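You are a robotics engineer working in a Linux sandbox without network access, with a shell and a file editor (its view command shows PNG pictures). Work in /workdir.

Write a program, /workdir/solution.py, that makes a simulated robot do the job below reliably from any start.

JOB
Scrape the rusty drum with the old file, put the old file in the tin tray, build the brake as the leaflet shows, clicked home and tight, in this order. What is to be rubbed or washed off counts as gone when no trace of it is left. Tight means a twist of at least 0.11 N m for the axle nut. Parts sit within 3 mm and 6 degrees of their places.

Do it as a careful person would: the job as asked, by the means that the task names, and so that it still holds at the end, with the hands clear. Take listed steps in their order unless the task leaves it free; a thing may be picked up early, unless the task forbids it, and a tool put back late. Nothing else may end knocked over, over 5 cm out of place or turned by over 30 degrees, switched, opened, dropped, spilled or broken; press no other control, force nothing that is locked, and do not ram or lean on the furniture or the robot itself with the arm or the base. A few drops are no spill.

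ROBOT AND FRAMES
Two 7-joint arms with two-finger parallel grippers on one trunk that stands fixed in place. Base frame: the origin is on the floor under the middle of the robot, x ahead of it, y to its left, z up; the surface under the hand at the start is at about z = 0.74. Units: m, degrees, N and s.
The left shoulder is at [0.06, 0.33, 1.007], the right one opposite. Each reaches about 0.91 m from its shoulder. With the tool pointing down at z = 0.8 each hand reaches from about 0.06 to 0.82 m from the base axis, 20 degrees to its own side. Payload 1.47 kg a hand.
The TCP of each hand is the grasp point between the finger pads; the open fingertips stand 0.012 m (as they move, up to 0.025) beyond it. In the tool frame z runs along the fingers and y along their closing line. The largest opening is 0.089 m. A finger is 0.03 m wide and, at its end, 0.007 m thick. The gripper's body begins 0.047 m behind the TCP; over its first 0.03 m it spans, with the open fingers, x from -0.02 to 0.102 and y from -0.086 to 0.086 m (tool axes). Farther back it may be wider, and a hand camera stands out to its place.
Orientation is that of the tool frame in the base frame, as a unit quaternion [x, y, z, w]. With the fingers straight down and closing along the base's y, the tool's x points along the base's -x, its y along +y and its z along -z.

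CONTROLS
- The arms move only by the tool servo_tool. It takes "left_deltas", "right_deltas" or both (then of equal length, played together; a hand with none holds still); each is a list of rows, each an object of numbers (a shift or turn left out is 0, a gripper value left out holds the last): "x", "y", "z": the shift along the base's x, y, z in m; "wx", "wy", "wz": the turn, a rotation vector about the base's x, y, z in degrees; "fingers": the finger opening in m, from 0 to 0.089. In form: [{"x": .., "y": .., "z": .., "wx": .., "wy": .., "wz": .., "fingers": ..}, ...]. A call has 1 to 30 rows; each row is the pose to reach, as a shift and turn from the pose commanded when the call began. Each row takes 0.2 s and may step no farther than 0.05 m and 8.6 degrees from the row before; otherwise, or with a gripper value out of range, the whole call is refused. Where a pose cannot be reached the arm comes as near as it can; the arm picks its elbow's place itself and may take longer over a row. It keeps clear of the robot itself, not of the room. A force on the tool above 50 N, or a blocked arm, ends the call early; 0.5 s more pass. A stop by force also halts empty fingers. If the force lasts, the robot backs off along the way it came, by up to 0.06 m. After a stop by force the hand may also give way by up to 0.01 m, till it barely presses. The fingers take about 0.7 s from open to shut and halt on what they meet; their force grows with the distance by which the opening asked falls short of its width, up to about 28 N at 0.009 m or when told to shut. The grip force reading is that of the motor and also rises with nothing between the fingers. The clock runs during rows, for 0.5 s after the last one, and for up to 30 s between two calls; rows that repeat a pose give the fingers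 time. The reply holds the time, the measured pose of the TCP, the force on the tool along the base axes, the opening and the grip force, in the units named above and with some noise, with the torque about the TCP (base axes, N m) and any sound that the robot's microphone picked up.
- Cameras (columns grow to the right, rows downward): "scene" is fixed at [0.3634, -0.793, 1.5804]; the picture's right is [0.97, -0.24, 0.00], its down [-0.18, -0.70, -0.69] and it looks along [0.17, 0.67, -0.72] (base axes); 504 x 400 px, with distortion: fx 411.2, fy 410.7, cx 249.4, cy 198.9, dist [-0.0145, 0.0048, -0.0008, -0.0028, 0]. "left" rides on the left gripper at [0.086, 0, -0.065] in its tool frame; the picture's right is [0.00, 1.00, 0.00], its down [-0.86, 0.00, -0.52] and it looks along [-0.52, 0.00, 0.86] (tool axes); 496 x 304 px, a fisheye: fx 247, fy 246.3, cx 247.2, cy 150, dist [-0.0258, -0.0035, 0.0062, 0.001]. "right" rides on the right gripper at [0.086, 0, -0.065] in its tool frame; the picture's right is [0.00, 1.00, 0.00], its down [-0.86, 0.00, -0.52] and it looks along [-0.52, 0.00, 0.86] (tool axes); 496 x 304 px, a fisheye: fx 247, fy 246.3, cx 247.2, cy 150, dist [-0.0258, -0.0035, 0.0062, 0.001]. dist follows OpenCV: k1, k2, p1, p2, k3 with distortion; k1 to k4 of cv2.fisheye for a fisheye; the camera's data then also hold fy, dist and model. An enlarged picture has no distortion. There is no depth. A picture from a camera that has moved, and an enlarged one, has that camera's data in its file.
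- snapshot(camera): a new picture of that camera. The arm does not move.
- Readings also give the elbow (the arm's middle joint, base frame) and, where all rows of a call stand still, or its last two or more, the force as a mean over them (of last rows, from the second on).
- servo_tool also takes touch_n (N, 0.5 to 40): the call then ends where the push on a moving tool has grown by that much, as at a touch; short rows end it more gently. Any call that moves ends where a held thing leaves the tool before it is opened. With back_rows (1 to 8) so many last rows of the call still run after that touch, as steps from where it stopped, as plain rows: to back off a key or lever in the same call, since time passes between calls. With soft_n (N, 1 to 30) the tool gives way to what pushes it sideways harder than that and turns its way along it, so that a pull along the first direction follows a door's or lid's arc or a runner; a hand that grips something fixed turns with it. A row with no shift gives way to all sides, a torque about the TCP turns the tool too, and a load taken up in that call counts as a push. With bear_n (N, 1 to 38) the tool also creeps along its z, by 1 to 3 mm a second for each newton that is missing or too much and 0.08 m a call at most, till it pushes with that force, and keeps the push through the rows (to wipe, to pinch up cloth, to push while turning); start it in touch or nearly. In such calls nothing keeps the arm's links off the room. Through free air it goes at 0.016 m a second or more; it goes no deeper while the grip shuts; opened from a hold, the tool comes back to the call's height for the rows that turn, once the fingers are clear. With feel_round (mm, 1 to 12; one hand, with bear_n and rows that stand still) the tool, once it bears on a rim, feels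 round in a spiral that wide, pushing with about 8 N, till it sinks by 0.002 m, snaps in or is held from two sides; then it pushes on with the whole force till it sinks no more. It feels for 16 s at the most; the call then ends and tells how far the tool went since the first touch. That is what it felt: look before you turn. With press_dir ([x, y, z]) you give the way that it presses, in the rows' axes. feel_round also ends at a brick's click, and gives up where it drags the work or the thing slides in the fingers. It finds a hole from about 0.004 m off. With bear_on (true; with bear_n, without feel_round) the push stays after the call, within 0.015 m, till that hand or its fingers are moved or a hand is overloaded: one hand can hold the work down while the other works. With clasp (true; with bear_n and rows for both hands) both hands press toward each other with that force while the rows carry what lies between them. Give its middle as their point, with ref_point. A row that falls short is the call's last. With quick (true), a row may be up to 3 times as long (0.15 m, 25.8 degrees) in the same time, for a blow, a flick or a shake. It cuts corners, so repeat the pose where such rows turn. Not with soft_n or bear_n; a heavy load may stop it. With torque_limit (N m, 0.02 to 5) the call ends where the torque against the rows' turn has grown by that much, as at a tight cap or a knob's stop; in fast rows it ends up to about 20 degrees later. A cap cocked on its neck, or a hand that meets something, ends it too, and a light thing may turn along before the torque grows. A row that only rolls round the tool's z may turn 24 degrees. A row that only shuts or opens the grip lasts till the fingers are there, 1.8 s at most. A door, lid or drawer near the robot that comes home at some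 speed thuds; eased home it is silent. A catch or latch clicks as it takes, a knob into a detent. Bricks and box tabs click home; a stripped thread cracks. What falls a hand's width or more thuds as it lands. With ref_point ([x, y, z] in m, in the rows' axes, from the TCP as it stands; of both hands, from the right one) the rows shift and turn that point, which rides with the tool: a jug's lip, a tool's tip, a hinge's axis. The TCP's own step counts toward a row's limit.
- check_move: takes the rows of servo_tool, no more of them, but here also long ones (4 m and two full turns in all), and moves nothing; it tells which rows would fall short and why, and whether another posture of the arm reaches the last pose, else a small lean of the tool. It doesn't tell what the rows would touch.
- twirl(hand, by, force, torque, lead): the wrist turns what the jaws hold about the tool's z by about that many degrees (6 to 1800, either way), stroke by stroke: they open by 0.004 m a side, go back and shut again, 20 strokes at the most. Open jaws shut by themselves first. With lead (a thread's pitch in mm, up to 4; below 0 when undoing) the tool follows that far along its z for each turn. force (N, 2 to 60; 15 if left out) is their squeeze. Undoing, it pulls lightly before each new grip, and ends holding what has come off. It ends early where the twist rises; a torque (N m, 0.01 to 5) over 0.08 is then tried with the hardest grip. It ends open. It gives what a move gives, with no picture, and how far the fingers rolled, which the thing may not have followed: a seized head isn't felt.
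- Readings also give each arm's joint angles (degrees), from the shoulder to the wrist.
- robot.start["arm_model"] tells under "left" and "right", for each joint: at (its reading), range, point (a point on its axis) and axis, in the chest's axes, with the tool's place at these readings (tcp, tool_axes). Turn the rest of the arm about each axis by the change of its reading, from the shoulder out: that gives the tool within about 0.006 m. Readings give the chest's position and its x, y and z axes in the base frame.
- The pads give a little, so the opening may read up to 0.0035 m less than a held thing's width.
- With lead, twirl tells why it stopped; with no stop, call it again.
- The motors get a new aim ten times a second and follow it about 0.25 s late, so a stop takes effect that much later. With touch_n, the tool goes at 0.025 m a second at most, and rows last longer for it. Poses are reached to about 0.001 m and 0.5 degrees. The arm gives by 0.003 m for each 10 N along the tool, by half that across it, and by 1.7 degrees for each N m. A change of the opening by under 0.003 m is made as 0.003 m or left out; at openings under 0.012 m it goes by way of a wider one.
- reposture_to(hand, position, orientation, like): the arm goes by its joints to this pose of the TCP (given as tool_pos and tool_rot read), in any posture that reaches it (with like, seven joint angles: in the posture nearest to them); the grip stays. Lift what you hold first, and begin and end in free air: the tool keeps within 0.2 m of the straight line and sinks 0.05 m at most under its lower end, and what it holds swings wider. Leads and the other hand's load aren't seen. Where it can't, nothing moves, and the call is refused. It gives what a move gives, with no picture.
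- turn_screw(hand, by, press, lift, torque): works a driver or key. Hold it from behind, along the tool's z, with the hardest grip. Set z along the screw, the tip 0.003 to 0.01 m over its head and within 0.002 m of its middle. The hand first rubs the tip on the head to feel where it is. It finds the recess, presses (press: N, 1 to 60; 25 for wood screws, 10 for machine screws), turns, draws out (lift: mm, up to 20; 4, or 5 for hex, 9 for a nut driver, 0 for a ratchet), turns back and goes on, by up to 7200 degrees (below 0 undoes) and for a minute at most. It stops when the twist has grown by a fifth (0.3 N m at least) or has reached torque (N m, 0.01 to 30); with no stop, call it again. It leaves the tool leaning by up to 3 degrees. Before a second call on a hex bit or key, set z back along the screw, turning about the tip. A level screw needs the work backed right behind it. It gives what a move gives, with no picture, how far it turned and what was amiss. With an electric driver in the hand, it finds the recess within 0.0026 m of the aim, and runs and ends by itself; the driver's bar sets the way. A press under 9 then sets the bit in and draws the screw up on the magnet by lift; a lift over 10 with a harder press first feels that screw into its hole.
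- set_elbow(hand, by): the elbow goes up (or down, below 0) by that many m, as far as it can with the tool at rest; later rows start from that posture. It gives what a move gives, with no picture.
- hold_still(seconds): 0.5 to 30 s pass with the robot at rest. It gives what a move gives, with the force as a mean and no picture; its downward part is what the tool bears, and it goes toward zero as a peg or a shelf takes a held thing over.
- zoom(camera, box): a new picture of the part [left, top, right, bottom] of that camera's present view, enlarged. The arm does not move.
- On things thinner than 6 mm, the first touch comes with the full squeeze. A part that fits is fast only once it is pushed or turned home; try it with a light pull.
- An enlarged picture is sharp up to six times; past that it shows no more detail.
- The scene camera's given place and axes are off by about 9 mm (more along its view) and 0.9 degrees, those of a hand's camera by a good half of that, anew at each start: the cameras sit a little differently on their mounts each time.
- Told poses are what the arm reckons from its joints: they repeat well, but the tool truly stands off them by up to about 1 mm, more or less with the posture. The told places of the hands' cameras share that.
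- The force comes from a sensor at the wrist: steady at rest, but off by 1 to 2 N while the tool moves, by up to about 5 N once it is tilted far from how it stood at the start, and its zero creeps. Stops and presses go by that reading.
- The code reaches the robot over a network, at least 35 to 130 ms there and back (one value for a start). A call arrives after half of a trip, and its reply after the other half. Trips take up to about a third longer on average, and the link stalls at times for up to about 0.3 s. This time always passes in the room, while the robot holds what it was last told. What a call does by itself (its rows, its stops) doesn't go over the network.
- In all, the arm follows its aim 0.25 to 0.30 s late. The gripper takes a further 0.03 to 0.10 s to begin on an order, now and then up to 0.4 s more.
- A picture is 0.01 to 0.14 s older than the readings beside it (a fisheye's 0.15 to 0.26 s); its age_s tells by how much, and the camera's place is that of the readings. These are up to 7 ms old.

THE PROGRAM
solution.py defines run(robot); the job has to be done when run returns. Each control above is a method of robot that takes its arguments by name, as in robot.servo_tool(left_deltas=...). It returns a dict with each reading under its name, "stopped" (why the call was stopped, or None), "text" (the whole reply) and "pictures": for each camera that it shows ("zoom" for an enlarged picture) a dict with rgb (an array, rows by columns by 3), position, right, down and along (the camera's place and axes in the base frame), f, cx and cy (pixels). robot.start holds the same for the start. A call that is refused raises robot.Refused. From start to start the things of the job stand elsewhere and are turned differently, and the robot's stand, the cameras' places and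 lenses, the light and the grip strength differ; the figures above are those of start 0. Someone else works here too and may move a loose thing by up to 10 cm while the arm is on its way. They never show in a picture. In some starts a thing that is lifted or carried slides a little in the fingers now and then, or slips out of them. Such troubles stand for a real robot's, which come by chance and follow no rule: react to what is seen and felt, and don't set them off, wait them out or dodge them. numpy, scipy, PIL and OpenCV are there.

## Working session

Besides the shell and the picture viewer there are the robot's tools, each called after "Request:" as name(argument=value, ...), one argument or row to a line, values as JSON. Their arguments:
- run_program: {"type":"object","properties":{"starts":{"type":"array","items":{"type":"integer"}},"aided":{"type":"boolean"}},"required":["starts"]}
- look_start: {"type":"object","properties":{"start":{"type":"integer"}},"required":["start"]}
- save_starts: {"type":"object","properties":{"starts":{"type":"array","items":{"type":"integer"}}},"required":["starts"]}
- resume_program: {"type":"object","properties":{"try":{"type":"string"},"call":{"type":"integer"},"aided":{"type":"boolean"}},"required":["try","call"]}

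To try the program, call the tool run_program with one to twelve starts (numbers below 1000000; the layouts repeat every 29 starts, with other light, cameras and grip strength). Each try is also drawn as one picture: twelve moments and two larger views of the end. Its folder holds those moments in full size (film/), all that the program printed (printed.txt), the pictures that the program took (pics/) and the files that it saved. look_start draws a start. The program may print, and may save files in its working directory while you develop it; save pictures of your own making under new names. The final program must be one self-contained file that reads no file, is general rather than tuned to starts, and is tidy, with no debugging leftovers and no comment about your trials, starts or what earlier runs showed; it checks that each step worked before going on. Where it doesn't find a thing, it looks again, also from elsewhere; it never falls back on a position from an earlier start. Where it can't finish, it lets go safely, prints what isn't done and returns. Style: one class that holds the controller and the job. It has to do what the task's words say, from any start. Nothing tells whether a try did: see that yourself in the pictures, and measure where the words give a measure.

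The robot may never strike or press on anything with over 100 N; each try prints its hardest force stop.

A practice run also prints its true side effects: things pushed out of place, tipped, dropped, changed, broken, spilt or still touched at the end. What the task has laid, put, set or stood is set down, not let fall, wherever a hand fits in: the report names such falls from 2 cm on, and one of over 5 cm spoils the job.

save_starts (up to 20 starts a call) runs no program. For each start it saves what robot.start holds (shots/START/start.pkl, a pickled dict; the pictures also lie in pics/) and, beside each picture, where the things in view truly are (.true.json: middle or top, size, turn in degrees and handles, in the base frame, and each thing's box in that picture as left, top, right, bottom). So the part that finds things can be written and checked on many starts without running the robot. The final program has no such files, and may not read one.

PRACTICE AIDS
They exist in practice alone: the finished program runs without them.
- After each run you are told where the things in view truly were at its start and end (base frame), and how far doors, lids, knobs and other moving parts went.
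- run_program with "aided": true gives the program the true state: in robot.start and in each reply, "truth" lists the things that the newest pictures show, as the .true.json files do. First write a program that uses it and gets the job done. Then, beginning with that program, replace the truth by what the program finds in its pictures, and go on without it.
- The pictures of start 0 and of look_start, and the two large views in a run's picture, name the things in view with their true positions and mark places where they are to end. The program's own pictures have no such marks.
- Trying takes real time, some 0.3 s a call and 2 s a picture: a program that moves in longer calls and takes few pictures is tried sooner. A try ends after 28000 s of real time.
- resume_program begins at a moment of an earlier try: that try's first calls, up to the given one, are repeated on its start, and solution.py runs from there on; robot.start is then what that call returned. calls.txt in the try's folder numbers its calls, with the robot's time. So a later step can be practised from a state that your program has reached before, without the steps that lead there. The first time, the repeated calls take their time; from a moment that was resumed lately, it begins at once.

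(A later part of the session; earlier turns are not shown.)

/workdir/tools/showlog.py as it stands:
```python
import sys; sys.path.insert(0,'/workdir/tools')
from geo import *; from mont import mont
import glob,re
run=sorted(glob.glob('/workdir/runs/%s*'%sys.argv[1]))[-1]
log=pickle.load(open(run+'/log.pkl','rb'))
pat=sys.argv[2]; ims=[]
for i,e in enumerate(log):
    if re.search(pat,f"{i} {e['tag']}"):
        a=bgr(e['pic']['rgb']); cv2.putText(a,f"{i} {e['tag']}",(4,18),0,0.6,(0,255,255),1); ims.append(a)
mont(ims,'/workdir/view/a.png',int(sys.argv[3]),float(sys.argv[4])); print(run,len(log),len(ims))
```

```bash
cd /workdir; sed -e 's/ q \[.*//' runs/017*/printed.txt | cut -c1-260; python3 tools/showlog.py 017 '.' 5 0.6
```

```text
repost t 2.8 left pos [0.3001 0.4002 1.0497] err mm [ 0.1  0.2 -0.3] deg [-0.1 -0.1  0.3] F [0.0, -0.1, -0.1] T [0.0, 0.0, 0.0] w 0.0888 0.1
repost t 6.2 right pos [ 0.3998 -0.2504  1.0501] err mm [-0.2 -0.4  0.1] deg [0.1 0.  0. ] F [-0.1, -0.3, 0.1] T [0.04, -0.01, -0.01] w 0.0888 0.0
preload F [3.4, 0.0, -6.2] T [0.03, -0.05, 0.11] w 0.0521 [ 0.6451 -0.2984  0.7947]
drag t 19.4 right pos [ 0.6142 -0.2996  0.7949] err mm [-0.8  0.4 -5.1] deg [-0.1  0.5 -0.1] F [4.0, 0.5, -8.2] T [-0.1, -0.09, -0.03] w 0.0516 27.2
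    TRUTH rusty drum [0.617, -0.299, 0.776] yaw -143.0 tilt 0 [0.74, 0.813]
u [-0.1392 -0.9903  0.    ]
pinch F [1.1, -1.2, 0.3] T [-0.43, 0.15, 0.14] w 0.0073 [ 0.6295 -0.2068  0.7993]
tip10 t 31.2 right pos [ 0.6291 -0.2136  0.8218] err mm [-0.5 -4.  -2.5] deg [-1.7  0.4 -0.2] F [0.0, -4.6, -5.5] T [-0.78, 0.06, 0.11] w 0.0073 27.9
tip20 t 32.8 right pos [ 0.6302 -0.2068  0.8452] err mm [-0.3 -3.7 -2.2] deg [-1.5  0.3 -0.2] F [-1.1, -4.6, -5.5] T [-0.74, 0.18, -0.08] w 0.0073 27.2
tip30 t 34.4 right pos [ 0.6307 -0.2034  0.865 ] err mm [-0.2 -3.1 -2.3] deg [-1.7  0.2 -0.3] F [0.0, -5.1, -5.3] T [-0.69, 0.02, 0.06] w 0.0073 28.0
tip42 t 36.0 right pos [ 0.6296 -0.2095  0.8854] err mm [ 0.1  0.8 -1.9] deg [-1.2  0.1  0. ] F [-0.1, -0.3, -6.1] T [-0.7, -0.01, -0.07] w 0.0076 28.4
tip57 t 37.5 right pos [ 0.6233 -0.2521  0.9118] err mm [-0.3  0.1 -1.5] deg [-1.  -0.1 -0.2] F [-0.1, -2.0, -10.4] T [-0.3, -0.05, -0.05] w 0.0073 28.0
tip72 t 39.1 right pos [ 0.617  -0.3005  0.9261] err mm [ 0.1 -1.1 -1.6] deg [-0.5  0.1 -0. ] F [0.3, -2.7, -16.4] T [-0.24, -0.03, 0.06] w 0.0073 27.7
tip84 t 40.6 right pos [ 0.6108 -0.3394  0.9284] err mm [-0.6 -0.5 -1.5] deg [-0.4  0.2 -0. ] F [-0.3, -1.2, -18.7] T [-0.22, 0.07, 0.08] w 0.0073 27.9
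stand F [0.2, -1.2, -20.0] T [-0.16, 0.07, 0.09] w 0.0073 [ 0.611  -0.3394  0.9284]
    TRUTH rusty drum [0.612, -0.326, 0.834] yaw 178.0 tilt 84 [0.693, 0.974]
left stud [ 0.5632 -0.2867  0.8317] [[-0.5416 -0.624   0.5633]
 [-0.7234  0.0048 -0.6904]
 [ 0.4281 -0.7814 -0.454 ]]
STOP stopped in row 3 (left hand): the force on the tool changed by as much as was asked; the c
at stud t 50.1 left pos [ 0.5624 -0.2843  0.8325] err mm [0. 0. 0.] deg [0. 0. 0.] F [0.2, -0.3, -0.6] T [-0.06, -0.01, 0.02] w 0.0259 0.0
left grip F [0.2, -0.3, -0.5] T [-0.09, -0.05, 0.07] w 0.0092 [ 0.5629 -0.2842  0.8322]
right F [1.8, -1.7, -15.9] T [-0.21, -0.12, 0.06] w 0.0073 [ 0.6113 -0.3405  0.9283]
left alone F [1.6, -1.2, -0.6] T [-0.13, -0.17, 0.09] w 0.0092 [ 0.5629 -0.2843  0.8323]
    TRUTH rusty drum [0.613, -0.327, 0.834] yaw 178.0 tilt 84 [0.693, 0.974]
before t 65.4 right pos [ 0.6228 -0.2515  0.9538] err mm [-0.9 -0.5 -2.1] deg [-0.1 -0.4  0.1] F [-0.1, -0.2, 0.4] T [0.04, -0.01, 0.0] w 0.0251 0.1
STOP stopped in row 3 (right hand): the force on the tool changed by as much as was asked; the 
at stud t 69.7 right pos [ 0.6179 -0.2906  0.8853] err mm [0. 0. 0.] deg [0. 0. 0.] F [0.1, 1.1, 0.5] T [-0.02, -0.02, 0.02] w 0.0251 0.1
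   TXT ["right joints allow a turn about the tool's z of: [270.0, -130.0]", "stopped in row 3 (right hand): the force on the tool changed by as much as was asked; the commanded pose now lies on the row's line, as far along as the tool got"]
stud F [2.7, 0.4, 0.3] T [0.04, 0.09, -0.08] w 0.0089 [ 0.6183 -0.2906  0.8853]
right alone F [1.6, -0.1, 0.4] T [0.04, -0.01, 0.07] w 0.0089 [ 0.6182 -0.2906  0.8853]
SHORT ['time: 78.2', "right joints allow a turn about the tool's z of: [240.0, -130.0]"]
tip96 t 78.2 right pos [ 0.6117 -0.3248  0.8876] err mm [0. 0. 0.] deg [0. 0. 0.] F [0.3, -0.2, -22.3] T [0.91, -0.11, -0.02] w 0.0089 28.1
tip108 t 79.6 right pos [ 0.6098 -0.3528  0.9103] err mm [0.8 3.  6.2] deg [-0.9 -0.1 -0.3] F [0.3, -0.4, -21.4] T [0.92, -0.16, 0.0] w 0.0089 28.0
tip120 t 81.0 right pos [ 0.6042 -0.3862  0.9085] err mm [-0.   3.7  5.2] deg [-1.3  0.2 -0.1] F [0.0, 1.3, -22.3] T [0.94, -0.16, 0.01] w 0.0089 27.9
tip132 t 82.4 right pos [ 0.6001 -0.4199  0.9021] err mm [0.5 3.3 5.9] deg [-2.1  0.3 -0.2] F [-0.1, 1.0, -22.4] T [0.71, -0.12, 0.01] w 0.0089 27.5
SHORT ['time: 83.8', "right joints allow a turn about the tool's z of: [270.0, -100.0]"]
tip144 t 83.8 right pos [ 0.5988 -0.4501  0.9039] err mm [0. 0. 0.] deg [0. 0. 0.] F [-1.3, 0.6, 3.0] T [-0.24, 0.12, -0.07] w 0.0089 27.7
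STOP stopped in row 3 (right hand): the force on the tool passed its limit at 50 N (the reading
tip156 t 84.8 right pos [ 0.5995 -0.4641  0.9014] err mm [0. 0. 0.] deg [0. 0. 0.] F [-1.4, 1.1, -11.2] T [0.49, 0.27, 0.0] w 0.0089 28.2
Traceback (most recent call last):
  File "solution.py", line 166, in run
    x.rows(h,[(p+R.apply(g2),downR(hd,q)) for (p,R),q in zip(P[k:k+4],pit[k:k+4])]); x.show(h,'tip%d'%ths[min(k+3,len(ths)-1)])
    ~~~~~~^^^^^^^^^^^^^^^^^^^^^^^^^^^^^^^^^^^^^^^^^^^^^^^^^^^^^^^^^^^^^^^^^^^^^^^^^
  File "solution.py", line 66, in rows
    s.last=s.r.servo_tool(**{h+'_deltas':rows},**kw)
           ~~~~~~~~~~~~~~^^^^^^^^^^^^^^^^^^^^^^^^^^^
Refused: row 1 steps farther than a row can; nothing movedTraceback (most recent call last):
  File "/workdir/tools/showlog.py", line 5, in <module>
    log=pickle.load(open(run+'/log.pkl','rb'))
                    ~~~~^^^^^^^^^^^^^^^^^^^^^
FileNotFoundError: [Errno 2] No such file or directory: '/workdir/runs/017_start0/log.pkl'
```

```bash
cd /workdir; ls; cat tools/explib.py; cat e7.py
```

```text
c1.py
c2.py
cal0.pkl
e1.py
e2.py
e3.py
e4.py
e5.py
e6.py
e7.py
m1.py
m2.py
m3.py
m4.py
m5.py
m6.py
m7.py
m8.py
m9.py
pics
runs
shots
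solution.py
start0
tools
view
import numpy as np, cv2, pickle
from scipy.spatial.transform import Rotation as Rot
np.set_printoptions(precision=4,suppress=True,linewidth=170)
CAM=np.array([0.0862,0,-0.0651]); ALONG=np.array([-0.5171,0,0.856])
ARM={'left': {'at': [86.88, -32.02, -47.3, 107.95, -23.08, 94.51, -137.68], 'range': [[-175.0, 175.0], [-116.0, 118.0], [-175.0, 175.0], [-3.0, 181.0], [-175.0, 175.0], [-95.0, 178.0], [-175.0, 175.0]], 'point': [[0.06, 0.33, 0.0], [0.06, 0.33, 0.0], [0.0516, 0.4851, 0.2484], [0.0917, 0.4571, 0.2673], [0.3602, 0.2534, 0.3661], [0.3602, 0.2534, 0.3661], [0.4166, 0.2022, 0.2692]], 'axis': [[0.0, 0.0, -1.0], [0.9985, 0.0543, 0.0], [0.0288, -0.5294, -0.8479], [0.6432, 0.6591, -0.3897], [-0.7368, 0.6713, -0.0808], [0.6734, 0.7392, 0.0011], [-0.0024, 0.0007, 1.0]], 'slides': [False, False, False, False, False, False, False], 'tcp': [0.417, 0.2021, 0.1194], 'tool_axes': [[-1.0, 0.0003, -0.0024], [0.0003, 1.0, -0.0007], [0.0024, -0.0007, -1.0]]}, 'right': {'at': [56.77, -24.31, -19.02, 109.67, -7.73, 93.42, -141.1], 'range': [[-175.0, 175.0], [-116.0, 118.0], [-175.0, 175.0], [-3.0, 181.0], [-175.0, 175.0], [-95.0, 178.0], [-175.0, 175.0]], 'point': [[0.06, -0.33, 0.0], [0.06, -0.33, 0.0], [-0.0061, -0.4309, 0.267], [0.033, -0.4024, 0.2874], [0.3021, -0.1989, 0.3846], [0.3021, -0.1989, 0.3846], [0.3613, -0.1512, 0.2876]], 'axis': [[0.0, 0.0, 1.0], [-0.8364, 0.548, 0.0], [-0.2257, -0.3444, 0.9113], [-0.6281, 0.7665, 0.1342], [0.7772, 0.6264, 0.0598], [-0.6275, 0.7786, -0.0001], [0.0001, 0.0, -1.0]], 'slides': [False, False, False, False, False, False, False], 'tcp': [0.3614, -0.1512, 0.1378], 'tool_axes': [[-1.0, 0.0005, -0.0001], [0.0005, 1.0, 0.0], [0.0001, 0.0, -1.0]]}}
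def downR(yaw=0.0, pitch=0.0, roll=0.0):
    "fingers down; yaw = heading of the tool x (camera side); pitch>0 lifts the camera side"
    return Rot.from_euler('z',yaw,degrees=True)*Rot.from_euler('y',-pitch,degrees=True)*Rot.from_euler('x',180+roll,degrees=True)
def rodr(a,t):
    K=np.array([[0,-a[2],a[1]],[a[2],0,-a[0]],[-a[1],a[0],0]])
    return np.eye(3)+np.sin(t)*K+(1-np.cos(t))*K@K
class X:
    def fk(s,h,q):
        m=s.r.start['arm_model'][h] if 'arm_model' in s.r.start else ARM[h]
        R=np.eye(3); t=np.array([0,0,1.007]); ax=[]; pts=[]
        for a,p,d in zip(m['axis'],m['point'],np.radians(np.array(q)-m['at'])):
            a=np.array(a)/np.linalg.norm(a); p=np.array(p)
            ax.append(R@a); pts.append(R@p+t)
            E=rodr(a,d); t=t+R@(p-E@p); R=R@E
        tcp=R@np.array(m['tcp'])+t; ax=np.array(ax); pts=np.array(pts)
        J=np.vstack([np.cross(ax,tcp-pts).T,ax.T])
        return tcp,Rot.from_matrix(R@np.array(m['tool_axes']).T),J,pts
    def ik(s,h,p,R,q,n=60,pull=0.3,limits=True):
        q=np.array(q,float); lo,hi=np.array(ARM[h]['range']).T
        for i in range(n):
            t,Q,J,_=s.fk(h,q); e=np.r_[p-t,(R*Q.inv()).as_rotvec()*0.3]; J=J.copy(); J[3:]*=0.3
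            Ji=J.T@np.linalg.inv(J@J.T+1e-4*np.eye(6))
            z=np.zeros(7); z[[2,4]]=-pull*np.radians(q[[2,4]]) if i<n-5 else 0
            d=np.degrees(Ji@e+z-Ji@(J@z)); d*=min(1,20/max(np.abs(d).max(),1e-9)); q+=d
            if limits: q=np.clip(q,lo+3,hi-3)
        return q,np.linalg.norm(e)
    def natural(s,h,p,R):
        sg=-1 if h=='left' else 1; az=np.degrees(np.arctan2(p[1]+sg*0.33,p[0]-0.06))
        xx=R.apply([1,0,0]); w=(np.degrees(np.arctan2(xx[1],xx[0]))-az+180)%360-180
        return s.ik(h,p,R,[sg*az,20,0,80,0,70,-sg*w])
    def go(s,h,p,R,f=None,step=0.045,astep=8,hold=1,**kw):
        p0,R0=s.cmd[h]; p=np.array(p,float); q0=np.array(s.last[h+'_joint angles'])
        z0,z1=R0.apply([0,0,1]),R.apply([0,0,1]); c=np.cross(z0,z1); an=np.arctan2(np.linalg.norm(c),z0@z1)
        sw=c/max(np.linalg.norm(c),1e-9)*an
        tw=((Rot.from_rotvec(sw)*R0).inv()*R).as_rotvec()[2]
        qn,e=s.natural(h,p,R)
        if e>0.002 and not kw.pop('force',0):
            raise RuntimeError('UNREACH %s %s'%(p,e))
        kw.pop('force',0)
        def mk(tw):
            n=max(1,int(np.ceil(max(np.linalg.norm(p-p0)/step,np.degrees(abs(tw)+an)/astep))))
            return [(p0+(p-p0)*i/n,Rot.from_rotvec(sw*i/n)*R0*Rot.from_rotvec([0,0,tw*i/n])) for i in range(1,n+1)]
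        q=q0
        for a,b in mk(tw): q,_=s.ik(h,a,b,q,n=3,pull=0,limits=False)
        k=np.round((qn[6]-q[6])/360)*(-1 if h=='left' else 1)
        path=mk(tw+2*np.pi*k)
        return s.rows(h,path+[path[-1]]*hold,f,**kw)
    def __init__(s,robot):
        s.r=robot; s.last=robot.start; s.log=[]
        s.cmd={h:[np.array(s.last[h+'_tool_pos']),Rot.from_quat(s.last[h+'_tool_rot'])] for h in('left','right')}
    def pose(s,h): return np.array(s.last[h+'_tool_pos']),Rot.from_quat(s.last[h+'_tool_rot'])
    def rows(s,h,path,f=None,**kw):
        k=0
        while k<len(path):
            p0,R0=s.cmd[h]; part=path[k:k+30]; rows=[]
            for p,R in part:
                a=p-p0; b=(R*R0.inv()).as_rotvec(degrees=True)
                row=dict(x=a[0],y=a[1],z=a[2],wx=b[0],wy=b[1],wz=b[2])
                if f is not None: row['fingers']=f
                rows.append({q:float(v) for q,v in row.items()})
            s.last=s.r.servo_tool(**{h+'_deltas':rows},**kw)
            if s.last['stopped']:
                print('STOP',s.last['stopped'][:90]); s.cmd[h]=list(s.pose(h)); return s.last
            if np.linalg.norm(s.pose(h)[0]-part[-1][0])>0.01 and not kw:
                print('SHORT',[l for l in s.last['text'].split('\n') if not l.startswith(('left_','right_','chest'))]); s.cmd[h]=list(s.pose(h)); return s.last
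            s.cmd[h]=list(part[-1]); k+=30
        return s.last
    def move(s,h,p=None,R=None,f=None,step=0.04,astep=8,hold=1,**kw):
        p0,R0=s.cmd[h]
        p=p0 if p is None else np.array(p,float); R=R0 if R is None else R
        d=p-p0; w=(R*R0.inv()).as_rotvec(degrees=True)
        n=max(1,int(np.ceil(max(np.linalg.norm(d)/step,np.linalg.norm(w)/astep))))
        path=[(p0+d*i/n,Rot.from_rotvec(w*i/n,degrees=True)*R0) for i in range(1,n+1)]
        return s.rows(h,path+[path[-1]]*hold,f,**kw)
    def show(s,h,tag=''):
        p,R=s.pose(h); L=s.last
        print(tag,'t',L['time'],h,'pos',p,'err mm',np.round((p-s.cmd[h][0])*1e3,1),'deg',np.round((R*s.cmd[h][1].inv()).as_rotvec(degrees=True),1),'F',L[h+'_contact_force'],'T',L[h+'_wrist_torque'],'w',L[h+'_grip_width'],L[h+'_gripper_force'],'q',L[h+'_joint angles'],{k:v for k,v in L.items() if 'sound' in k or 'heard' in k})
    def view(s,h,P,yaw,dist,pitch=0,roll=0):
        R=downR(yaw,pitch,roll); p=np.array(P)-R.apply(CAM+ALONG*dist)
        return s.go(h,p,R,hold=3)
    def proj(s,pic,P):
        P=np.atleast_2d(P)-pic['position']
        q=np.stack([P@pic['right'],P@pic['down'],P@pic['along']],1)
        if pic.get('model')=='fisheye':
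            r=np.hypot(q[:,0],q[:,1]); th=np.arctan2(r,q[:,2]); k=pic['dist']
            td=th*(1+k[0]*th**2+k[1]*th**4+k[2]*th**6+k[3]*th**8)/np.maximum(r,1e-9)
            return np.stack([pic['cx']+pic['f']*q[:,0]*td,pic['cy']+pic['fy']*q[:,1]*td],1)
        return np.stack([pic['cx']+pic['f']*q[:,0]/q[:,2],pic['cy']+pic.get('fy',pic['f'])*q[:,1]/q[:,2]],1)
    def zoom_at(s,cam,P,half,tag=''):
        pic=dict(s.r.start['pictures'][cam]) if cam in s.r.start.get('pictures',{}) else dict(f=247,fy=246.3,cx=247.2,cy=150,model='fisheye',dist=[-0.0258,-0.0035,0.0062,0.001])
        if cam=='scene' and 'position' not in pic: pic=s.r.snapshot(camera='scene')['pictures']['scene']
        if cam!='scene':
            p,R=s.pose(cam); pic.update(position=p+R.apply(CAM),right=R.apply([0,1,0]),along=R.apply(ALONG),down=R.apply([-0.856,0,-0.5171]))
        u,v=s.proj(pic,P)[0]; d=np.linalg.norm(np.array(P)-pic['position']); a=pic['f']*half/d
        H,W=(304,496) if cam!='scene' else (400,504)
        box=[float(max(0,u-a)),float(max(0,v-a)),float(min(W,u+a)),float(min(H,v+a))]
        r=s.r.zoom(camera=cam,box=box); s.keep(r,'zoom',cam,tag); return r
    def snap(s,cam,tag=''):
        r=s.r.snapshot(camera=cam); s.keep(r,cam,cam,tag); return r
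    def keep(s,r,key,cam,tag):
        s.log.append(dict(cmd={h:(c[0].copy(),c[1].as_quat()) for h,c in s.cmd.items()},pic=r['pictures'][key],cam=cam,tag=tag,last={k:v for k,v in s.last.items() if k not in('pictures','text')},reply={k:v for k,v in r.items() if k not in('pictures',)}))
    def save(s): pickle.dump(s.log,open('log.pkl','wb'))
    def repost(s,h,p,R):
        q,e=s.natural(h,np.array(p),R)
        s.last=s.r.reposture_to(hand=h,position=[float(v) for v in p],orientation=[float(v) for v in R.as_quat()],like=[float(v) for v in q])
        s.cmd[h]=[np.array(p,float),R]; s.show(h,'repost')
    def things(s,name=None,rep=None):
        return [t for t in (rep or s.last).get('truth',[]) if name is None or t['name']==name]
    def tr(s,rep,*names):
        for t in rep.get('truth',[]):
            if t['name'] in names: print('    TRUTH',t['name'],t.get('centre'),'yaw',t.get('yaw'),'tilt',t.get('tilt'),t.get('foot_top_z'))
    def grip(s,h,f,n=1):
        s.rows(h,[tuple(s.cmd[h])]*n,f)
    def extra(s):
        print('   TXT',[l for l in s.last['text'].split('\n') if not l.startswith(('left_','right_','chest','time'))])
PROF=np.array([[60,0],[92,27],[95,30],[97.5,63],[97.5,68],[95,73]])*1e-3
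def roll_path(c,u,ths):
    "pose (p,R) of the drum frame rolling over toward u"
    ax=np.cross([0,0,1],u); out=[]; p=np.array(c,float); R=Rot.identity(); t=0
    pts=PROF[:,:1]*u+PROF[:,1:]*np.array([0,0,1])
    for th in ths:
        while t<th-1e-9:
            d=min(0.25,th-t); w=p+(Rot.from_rotvec(ax*d/2,degrees=True)*R).apply(pts); piv=(p+R.apply(pts))[np.argmin(w[:,2])]
            E=Rot.from_rotvec(ax*d,degrees=True); p=piv+E.apply(p-piv); R=E*R; t+=d
        out.append((p.copy(),R))
    return out

def run(robot):
    x=X(robot); h='right'
    def still(tag,h=h):
        x.last=robot.hold_still(seconds=0.6); print(tag,'F',x.last[h+'_contact_force'],'T',x.last[h+'_wrist_torque'],'w',x.last[h+'_grip_width'],x.pose(h)[0])
    def drum():
        r=x.snap('scene'); x.tr(r,'rusty drum'); return x.things('rusty drum',r)[0]

    def frame(z,xh):
        z=np.array(z,float)/np.linalg.norm(z); xh=np.array(xh,float); xh=xh-z*(xh@z); xh/=np.linalg.norm(xh); return Rot.from_matrix(np.stack([xh,np.cross(z,xh),z],1))
    x.repost('left',[0.30,0.40,1.05],downR(-60))
    x.repost('right',[0.40,-0.25,1.05],downR(20))
    D=np.array([0.646,-0.298,0.74]); R=downR(-10)
    x.go(h,D+[0,0,0.15],R,f=0.066); x.move(h,D+[0,0,0.054],R,touch_n=8); x.grip(h,0); x.move(h,D+[0,0,0.060]); still('preload')
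    D=np.array([0.615,-0.30,0.74]); x.move(h,D+[0,0,0.060],downR(15),step=0.006,astep=3,hold=0); x.show(h,'drag'); x.move(h,D+[0,0,0.054]); x.grip(h,0.066); x.move(h,D+[0,0,0.12])
    t=drum(); D=np.r_[t['centre'][:2],0.74]; a=np.radians((t['yaw']+45+135)%90-135); u=np.array([np.cos(a),np.sin(a),0]); print('u',u); ax=np.cross([0,0,1],u)
    R0=downR(np.degrees(a)+90); g=-u*0.0935+[0,0,0.059]
    x.move(h,D+g+[0,0,0.06],R0,f=0.022); x.move(h,D+g,R0,touch_n=6); x.grip(h,0); still('pinch')
    ths=np.r_[np.arange(2,40,2),np.arange(42,85,3)]; P=roll_path(D,u,ths); sl=np.interp(ths,[6,38],[0,0.075])
    P=[(p-u*q,R) for (p,R),q in zip(P,sl)]
    for k in range(0,len(P),5):
        x.rows(h,[(p+R.apply(g)-[0,0,0.0005],R*R0) for p,R in P[k:k+5]]); x.show(h,'tip%d'%ths[min(k+4,len(ths)-1)])
    still('stand'); drum(); p,R=P[-1]; n=R.apply([0,0,-1])
    near=ax*np.sign(-ax[0]); s=p+R.apply(near*0.055+[0,0,0.004]); v=s-[0.06,0.33,0]; v[2]=0; v/=np.linalg.norm(v); sl=np.radians(27)
    RL=frame(v*np.cos(sl)-[0,0,np.sin(sl)],-n); print('left stud',s,RL.as_matrix())
    x.go('left',s-RL.apply([0,0,0.06])+[0,0,0.10],RL,f=0.026); x.move('left',s-RL.apply([0,0,0.05]),RL); x.snap('left','lstud'); x.zoom_at('scene',s,0.15,'lstud')
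    x.move('left',s,RL,touch_n=2); x.show('left','at stud'); x.grip('left',0); still('left grip','left'); still('right')
    x.grip(h,0.022); still('left alone','left'); drum(); x.move(h,x.cmd[h][0]+u*0.05); x.move(h,x.cmd[h][0]+[0,0,0.09])
    g2=-u*0.055+[0,0,0.006]; s2=p+R.apply(g2); hd=np.degrees(a)+180; R2=downR(hd,-30)
    x.go(h,s2+[0,0,0.15]+u*0.02,downR(hd,0),f=0.024); x.go(h,s2-R2.apply([0,0,0.08]),R2); x.show(h,'before'); x.zoom_at(h,s2,0.06,'rstud'); x.zoom_at('scene',s,0.15,'both')
    x.move(h,s2,R2,touch_n=2); x.show(h,'at stud'); x.extra(); x.grip(h,0); still('stud'); x.zoom_at('scene',s,0.15,'both'); x.snap(h,'rstud')
    x.grip('left',0.026); x.move('left',s-RL.apply([0,0,0.06]),RL); x.move('left',x.cmd['left'][0]-v*0.1+[0,0,0.12],RL); still('right alone')
    ths=np.arange(87,181,3); P=[(p-u*0.075,R) for p,R in roll_path(D,u,ths)]; pit=np.interp(ths,[84,120,180],[-30,-30,30])
    for k in range(0,len(P),4):
        x.rows(h,[(p+R.apply(g2),downR(hd,q)) for (p,R),q in zip(P[k:k+4],pit[k:k+4])]); x.show(h,'tip%d'%ths[min(k+3,len(ths)-1)])
    still('flat'); x.grip(h,0.03); x.move(h,x.cmd[h][0]+[0,0,0.1]); x.grip(h,0.089); t=drum(); c=np.array(t['centre'])
    for yaw,pitch in((0,31),(-20,75),(90,0),(-100,0),(30,70),(-60,70)):
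        x.view(h,c,yaw,0.22,pitch=pitch); x.zoom_at(h,c,0.11,'flipped'); x.zoom_at(h,c+[0,0,0.03],0.045,'hub')
    x.save()
```

```bash
cd /workdir; cat tools/geo.py; cat tools/truth.py; cat tools/mk.sh; cat tools/showlog.py; cat tools/mont.py; ls runs; ls shots/0 shots/0/pics
```

```text
import numpy as np, cv2, pickle
from scipy.spatial.transform import Rotation as Rot
np.set_printoptions(precision=4,suppress=True,linewidth=170)
def proj(pic,P):
    P=np.asarray(P,float); sh=P.shape[:-1]; P=P.reshape(-1,3)-pic['position']
    q=np.stack([P@pic['right'],P@pic['down'],P@pic['along']],1)
    if pic.get('model')=='fisheye':
        r=np.hypot(q[:,0],q[:,1]); th=np.arctan2(r,q[:,2]); k=pic['dist']
        td=th*(1+k[0]*th**2+k[1]*th**4+k[2]*th**6+k[3]*th**8)/np.maximum(r,1e-9)
        uv=np.stack([pic['cx']+pic['f']*q[:,0]*td,pic['cy']+pic['fy']*q[:,1]*td],1)
    else:
        x,y=q[:,0]/q[:,2],q[:,1]/q[:,2]
        if pic.get('model')=='radial':
            k=pic['dist']; r2=x*x+y*y; g=1+k[0]*r2+k[1]*r2**2+k[4]*r2**3
            x,y=x*g+2*k[2]*x*y+k[3]*(r2+2*x*x),y*g+k[2]*(r2+2*y*y)+2*k[3]*x*y
        uv=np.stack([pic['cx']+pic['f']*x,pic['cy']+pic.get('fy',pic['f'])*y],1)
    return uv.reshape(*sh,2)
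def ortho(pic,c,half,res,z):
    "picture up = +x, left = +y"
    hx,hy=(half,half) if np.isscalar(half) else half
    xs=c[0]+hx-np.arange(int(2*hx/res))*res; ys=c[1]+hy-np.arange(int(2*hy/res))*res
    P=np.stack(np.broadcast_arrays(xs[:,None],ys[None,:],z),-1)
    uv=proj(pic,P).astype(np.float32)
    return cv2.remap(pic['rgb'],uv[...,0],uv[...,1],cv2.INTER_CUBIC)
def bgr(a): return np.ascontiguousarray(a[...,::-1])
def rays(pic,uv):
    "unit rays in camera axes"
    uv=np.asarray(uv,float).reshape(-1,2)
    x=(uv[:,0]-pic['cx'])/pic['f']; y=(uv[:,1]-pic['cy'])/pic.get('fy',pic['f'])
    if pic.get('model')=='fisheye':
        td=np.hypot(x,y); th=td.copy(); k=pic['dist']
        for _ in range(6): th=td/(1+k[0]*th**2+k[1]*th**4+k[2]*th**6+k[3]*th**8)
        s=np.sin(th)/np.maximum(td,1e-9); return np.stack([x*s,y*s,np.cos(th)],1)
    d=np.stack([x,y,np.ones_like(x)],1); return d/np.linalg.norm(d,axis=1)[:,None]
def axes(pic): return np.stack([pic['right'],pic['down'],pic['along']],1)
def fixed(pic,d):
    A=axes(pic); B=A@Rot.from_rotvec(d[3:6]).as_matrix()
    q=dict(pic); q.update(position=pic['position']+A@d[:3],right=B[:,0],down=B[:,1],along=B[:,2]); return q
def hit(pic,uv,z):
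    d=rays(pic,uv)@axes(pic).T; t=(z-pic['position'][2])/d[:,2]; return pic['position']+d*t[:,None]
def field(pic,blur=0.8,floor=0.02):
    "double-angle edge field"
    a=np.log(pic['rgb'].astype(np.float32)+12); a=cv2.GaussianBlur(a,(0,0),0.7)
    gx=cv2.Sobel(a,-1,1,0)/8; gy=cv2.Sobel(a,-1,0,1)/8
    J=np.dstack([(gx*gx-gy*gy).mean(2),(2*gx*gy).mean(2),(gx*gx+gy*gy).mean(2)])
    if blur: J=cv2.GaussianBlur(J,(0,0),blur)
    return J[...,:2]/(np.sqrt(J[...,2:]*0.1**2)+J[...,2:]*0.5+floor**2)
def sample(img,uv):
    uv=np.asarray(uv,np.float32); sh=uv.shape[:-1]; n=int(np.prod(sh)); w=4096; m=-(-n//w)*w
    b=np.full((m,2),-9,np.float32); b[:n]=uv.reshape(-1,2)
    o=cv2.remap(img,b.reshape(-1,w,2),None,cv2.INTER_LINEAR)
    return o.reshape(m,-1)[:n].reshape(*sh,-1)
def edgescore(pic,F,P,T):
    a=proj(pic,P); t=proj(pic,P+T*1e-4)-a; t/=np.linalg.norm(t,axis=-1,keepdims=True)+1e-12
    f=sample(F,a); return f[...,0]*(t[...,1]**2-t[...,0]**2)-2*f[...,1]*t[...,0]*t[...,1]
def rzmap(pics,c,rs,zs,n=48,R=np.eye(3),span=(0,360)):
    a=np.radians(np.linspace(*span,n,endpoint=False)); S=0
    P=np.stack(np.broadcast_arrays(rs[None,:,None]*np.cos(a),rs[None,:,None]*np.sin(a),zs[:,None,None]),-1)@R.T+c
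    T=np.stack([-np.sin(a),np.cos(a),0*a],-1)@R.T
    for p in pics: S=S+edgescore(p,field(p),P,T).mean(-1)
    return S/len(pics)
def tri(pics,uvs):
    A=0;b=0
    for p,uv in zip(pics,uvs):
        d=axes(p)@rays(p,uv)[0]; N=np.eye(3)-np.outer(d,d); A=A+N; b=b+N@p['position']
    return np.linalg.solve(A,b)
def match(pic,P,T,rng,img=None):
    a=proj(pic,P); t=proj(pic,P+T*1e-4)-a; t/=np.linalg.norm(t,axis=-1,keepdims=True)+1e-12; n=t[:,::-1]*[1,-1]
    s=np.arange(-rng-1,rng+1.01,0.5)
    if img is None: img=np.sqrt(pic['rgb'].astype(np.float32)+4)
    pr=sum(sample(img,a[:,None]+n[:,None]*s[None,:,None]+t[:,None]*k) for k in(-1.5,0,1.5))/3
    g=np.linalg.norm(pr[:,4:]-pr[:,:-4],axis=-1); s=s[2:-2]
    pk=(g[:,1:-1]>=g[:,:-2])&(g[:,1:-1]>=g[:,2:])
    i=np.argmax(pk*g[:,1:-1]*np.exp(-0.5*(s[1:-1]/rng*1.3)**2),1)+1; k=np.arange(len(i))
    l,m,r=g[k,i-1],g[k,i],g[k,i+1]; d=s[i]+0.25*(l-r)/np.minimum(l-2*m+r,-1e-6)
    H,W=img.shape[:2]; ok=pk[k,i-1]&(a>rng+3).all(1)&(a<[W-rng-3,H-rng-3]).all(1)
    return a+n*d[:,None],n,ok*np.clip(m/0.8,0,1)
def fit(fn,x,pics,ranges=(8,5,3,2,1.5,1.5),scale=None,prior=None,verbose=False):
    "fn(x,i)->(pic,P,T,visible)"
    x=np.array(x,float); x0=x.copy(); imgs=[np.sqrt(p['rgb'].astype(np.float32)+4) for p in pics]
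    for rng in ranges:
        M=[]
        for i in range(len(pics)):
            p,P,T,v=fn(x,i); q,n,w=match(p,P,T,rng,imgs[i]); M.append((q,n,w*v))
        def res(x):
            out=[]
            for i,(q,n,w) in enumerate(M):
                p,P,T,v=fn(x,i); out.append(((proj(p,P)-q)*n).sum(1))
            return np.concatenate(out)
        w0=np.concatenate([m[2] for m in M]); r0=res(x)
        J=np.stack([(res(x+np.eye(len(x))[k]*1e-6)-r0)/1e-6 for k in range(len(x))],1); d=np.zeros(len(x))
        L=np.diag(1/np.square(prior)) if prior is not None else np.eye(len(x))*1e2
        for _ in range(5):
            r=r0+J@d; w=w0/(1+(r/(rng*0.35))**2)**2
            d=-np.linalg.solve((J.T*w)@J+L,(J.T*w)@r0+(L@(x-x0) if prior is not None else 0))
        x=x+d
    if verbose: print('fit: n',(w0>0.3).sum(),'med px',np.median(np.abs(r[w0>0.3])))
    return x
def circle(c,r,n=40,span=(0,360)):
    a=np.radians(np.linspace(*span,n,endpoint=False)); u=np.stack([np.cos(a),np.sin(a),0*a],1)
    return np.array(c)+r*u,np.stack([-u[:,1],u[:,0],0*a],1)
def line(a,b,n=8):
    a,b=np.array(a,float),np.array(b,float); t=(np.arange(n)+0.5)[:,None]/n
    return a+(b-a)*t,np.tile((b-a)/np.linalg.norm(b-a),(n,1))
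def sil(a,b,r,eye,n=8):
    P,T=line(a,b,n); e=eye-P; e-=T*(e*T).sum(1)[:,None]; d=np.linalg.norm(e,axis=1)[:,None]; e/=d
    k=np.minimum(r/d,1); s=np.cross(T,e)*np.sqrt(1-k*k)
    return np.vstack([P+r*(e*k+s),P+r*(e*k-s)]),np.vstack([T,T])
def cat(l): return np.vstack([a for a,b in l]),np.vstack([b for a,b in l])
def draw(pic,P,scale=2,col=(0,255,0)):
    a=cv2.resize(bgr(pic['rgb']),None,fx=scale,fy=scale,interpolation=cv2.INTER_CUBIC)
    for u,v in (proj(pic,P)+0.5)*scale-0.5:
        if abs(u)<1e4 and abs(v)<1e4: cv2.circle(a,(int(u*16),int(v*16)),16,col,-1,cv2.LINE_AA,4)
    return a
def peaks(S,rs,zs,k=12):
    m=(S==cv2.dilate(S,np.ones((7,7)))); i,j=np.nonzero(m); o=np.argsort(-S[i,j])[:k]
    return [(round(rs[b]*1e3,1),round(zs[a]*1e3,1),round(float(S[a,b]),2)) for a,b in zip(i[o],j[o])]
CAM=np.array([0.0862,0,-0.0651]); ALONG=np.array([-0.5171,0,0.856]); ALONG/=np.linalg.norm(ALONG)
CAL0={'left':np.r_[np.array([0.3,-3.4,-2.1])*1e-3,np.radians([-0.73,-0.27,0.55])],'right':np.r_[np.array([2.45,3.83,4.45])*1e-3,np.radians([-0.15,0.01,0.23])]}
def good(e):
    p=dict(e['pic']); h=e['cam']; t,R=np.array(e['last'][h+'_tool_pos']),Rot.from_quat(e['last'][h+'_tool_rot'])
    p.update(position=t+R.apply(CAM),right=R.apply([0,1,0]),along=R.apply(ALONG),down=R.apply(np.cross(ALONG,[0,1,0]))); return fixed(p,CAL0[h])
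def centre(pics,c,rings,span=0.003):
    F=[field(p) for p in pics]; best=None
    for sp in (span,span/4):
        g=np.linspace(-sp,sp,11); D=np.stack(np.meshgrid(g,g,g),-1).reshape(-1,1,3)
        P,T=cat([circle([0,0,z],r,24) for r,z in rings])
        S=sum(edgescore(p,f,P+c+D,T).mean(-1) for p,f in zip(pics,F)); c=c+D[np.argmax(S),0]
    return c
def plane(pic,o,ex,ey,hx,hy,res,grid=0.005):
    "rectified picture of a plane, with ticks"
    o,ex,ey=map(np.array,(o,ex,ey)); xs=np.arange(-hx,hx,res); ys=np.arange(hy,-hy,-res)
    uv=proj(pic,o+xs[None,:,None]*ex+ys[:,None,None]*ey).astype(np.float32)
    a=bgr(cv2.remap(pic['rgb'],uv[...,0],uv[...,1],cv2.INTER_CUBIC)); a=(255*(a/255.)**0.7).astype(np.uint8)
    for i in range(-int(hx/grid),int(hx/grid)+1):
        for j in range(-int(hy/grid),int(hy/grid)+1):
            cv2.circle(a,(int(round((i*grid+hx)/res)),int(round((hy-j*grid)/res))),2 if i==0 or j==0 else 1,(0,0,255) if i==0 or j==0 else (255,255,0),-1)
    return a
def peaks(S,rs,zs,k=12):
    m=(S==cv2.dilate(S,np.ones((5,5)))); i,j=np.nonzero(m); o=np.argsort(-S[i,j])[:k]
    return ' '.join('(r%.1f z%.1f %.2f)'%(rs[b]*1e3,zs[a]*1e3,S[a,b]) for a,b in zip(i[o],j[o]))
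import json,sys
def truth(s):
    out=[]
    for c in ('scene','left','right'):
        for t in json.load(open(f'/workdir/shots/{s}/pics/000_{c}.true.json'))['things']:
            k=t.get('centre',t.get('top'))
            if not any(o['name']==t['name'] and o.get('centre',o.get('top'))==k for o in out): out.append(t)
    return sorted(out,key=lambda t:t['name'])
if __name__=='__main__':
    import collections
    by=collections.defaultdict(list)
    for s in range(20):
        for t in truth(s): by[t['name']].append((s,t))
    for n,l in by.items():
        if n=='tray': continue
        print('==',n,{tuple(t['size']) for s,t in l})
        print('; '.join('%d:%.2f,%.2f,%.3f y%d t%d'%(s,*t['centre'],t['yaw'],t['tilt']) for s,t in l))
#!/bin/bash
cat /workdir/tools/explib.py $1 > /workdir/solution.py
import sys; sys.path.insert(0,'/workdir/tools')
from geo import *; from mont import mont
import glob,re
run=sorted(glob.glob('/workdir/runs/%s*'%sys.argv[1]))[-1]
log=pickle.load(open(run+'/log.pkl','rb'))
pat=sys.argv[2]; ims=[]
for i,e in enumerate(log):
    if re.search(pat,f"{i} {e['tag']}"):
        a=bgr(e['pic']['rgb']); cv2.putText(a,f"{i} {e['tag']}",(4,18),0,0.6,(0,255,255),1); ims.append(a)
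mont(ims,'/workdir/view/a.png',int(sys.argv[3]),float(sys.argv[4])); print(run,len(log),len(ims))
import sys, cv2, numpy as np
def mont(paths, out, cols=2, scale=1.0, label=True):
    ims=[]
    for p in paths:
        im=cv2.imread(p) if isinstance(p,str) else p
        if scale!=1: im=cv2.resize(im,None,fx=scale,fy=scale,interpolation=cv2.INTER_CUBIC if scale>1 else cv2.INTER_AREA)
        if label and isinstance(p,str):
            im=im.copy(); cv2.putText(im,'/'.join(p.split('/')[-3:])[-34:],(3,12),0,0.4,(0,255,255),1)
        ims.append(im)
    h=max(i.shape[0] for i in ims); w=max(i.shape[1] for i in ims)
    rows=(len(ims)+cols-1)//cols
    M=np.zeros((rows*h,cols*w,3),np.uint8)
    for k,im in enumerate(ims):
        r,c=divmod(k,cols); M[r*h:r*h+im.shape[0],c*w:c*w+im.shape[1]]=im
    cv2.imwrite(out,M)
if __name__=='__main__':
    mont(sys.argv[4:],sys.argv[1],int(sys.argv[2]),float(sys.argv[3]))
002_start0
003_start0
004_start0
005_start0
006_start0
007_start0
008_start0
009_start0
010_start0
011_start0
012_start0
013_start0
014_start0
015_start0
016_start0
017_start0
shots/0:
pics
start.pkl

shots/0/pics:
000_left.json
000_left.png
000_left.true.json
000_right.json
000_right.png
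000_right.true.json
000_scene.json
000_scene.png
000_scene.true.json
```

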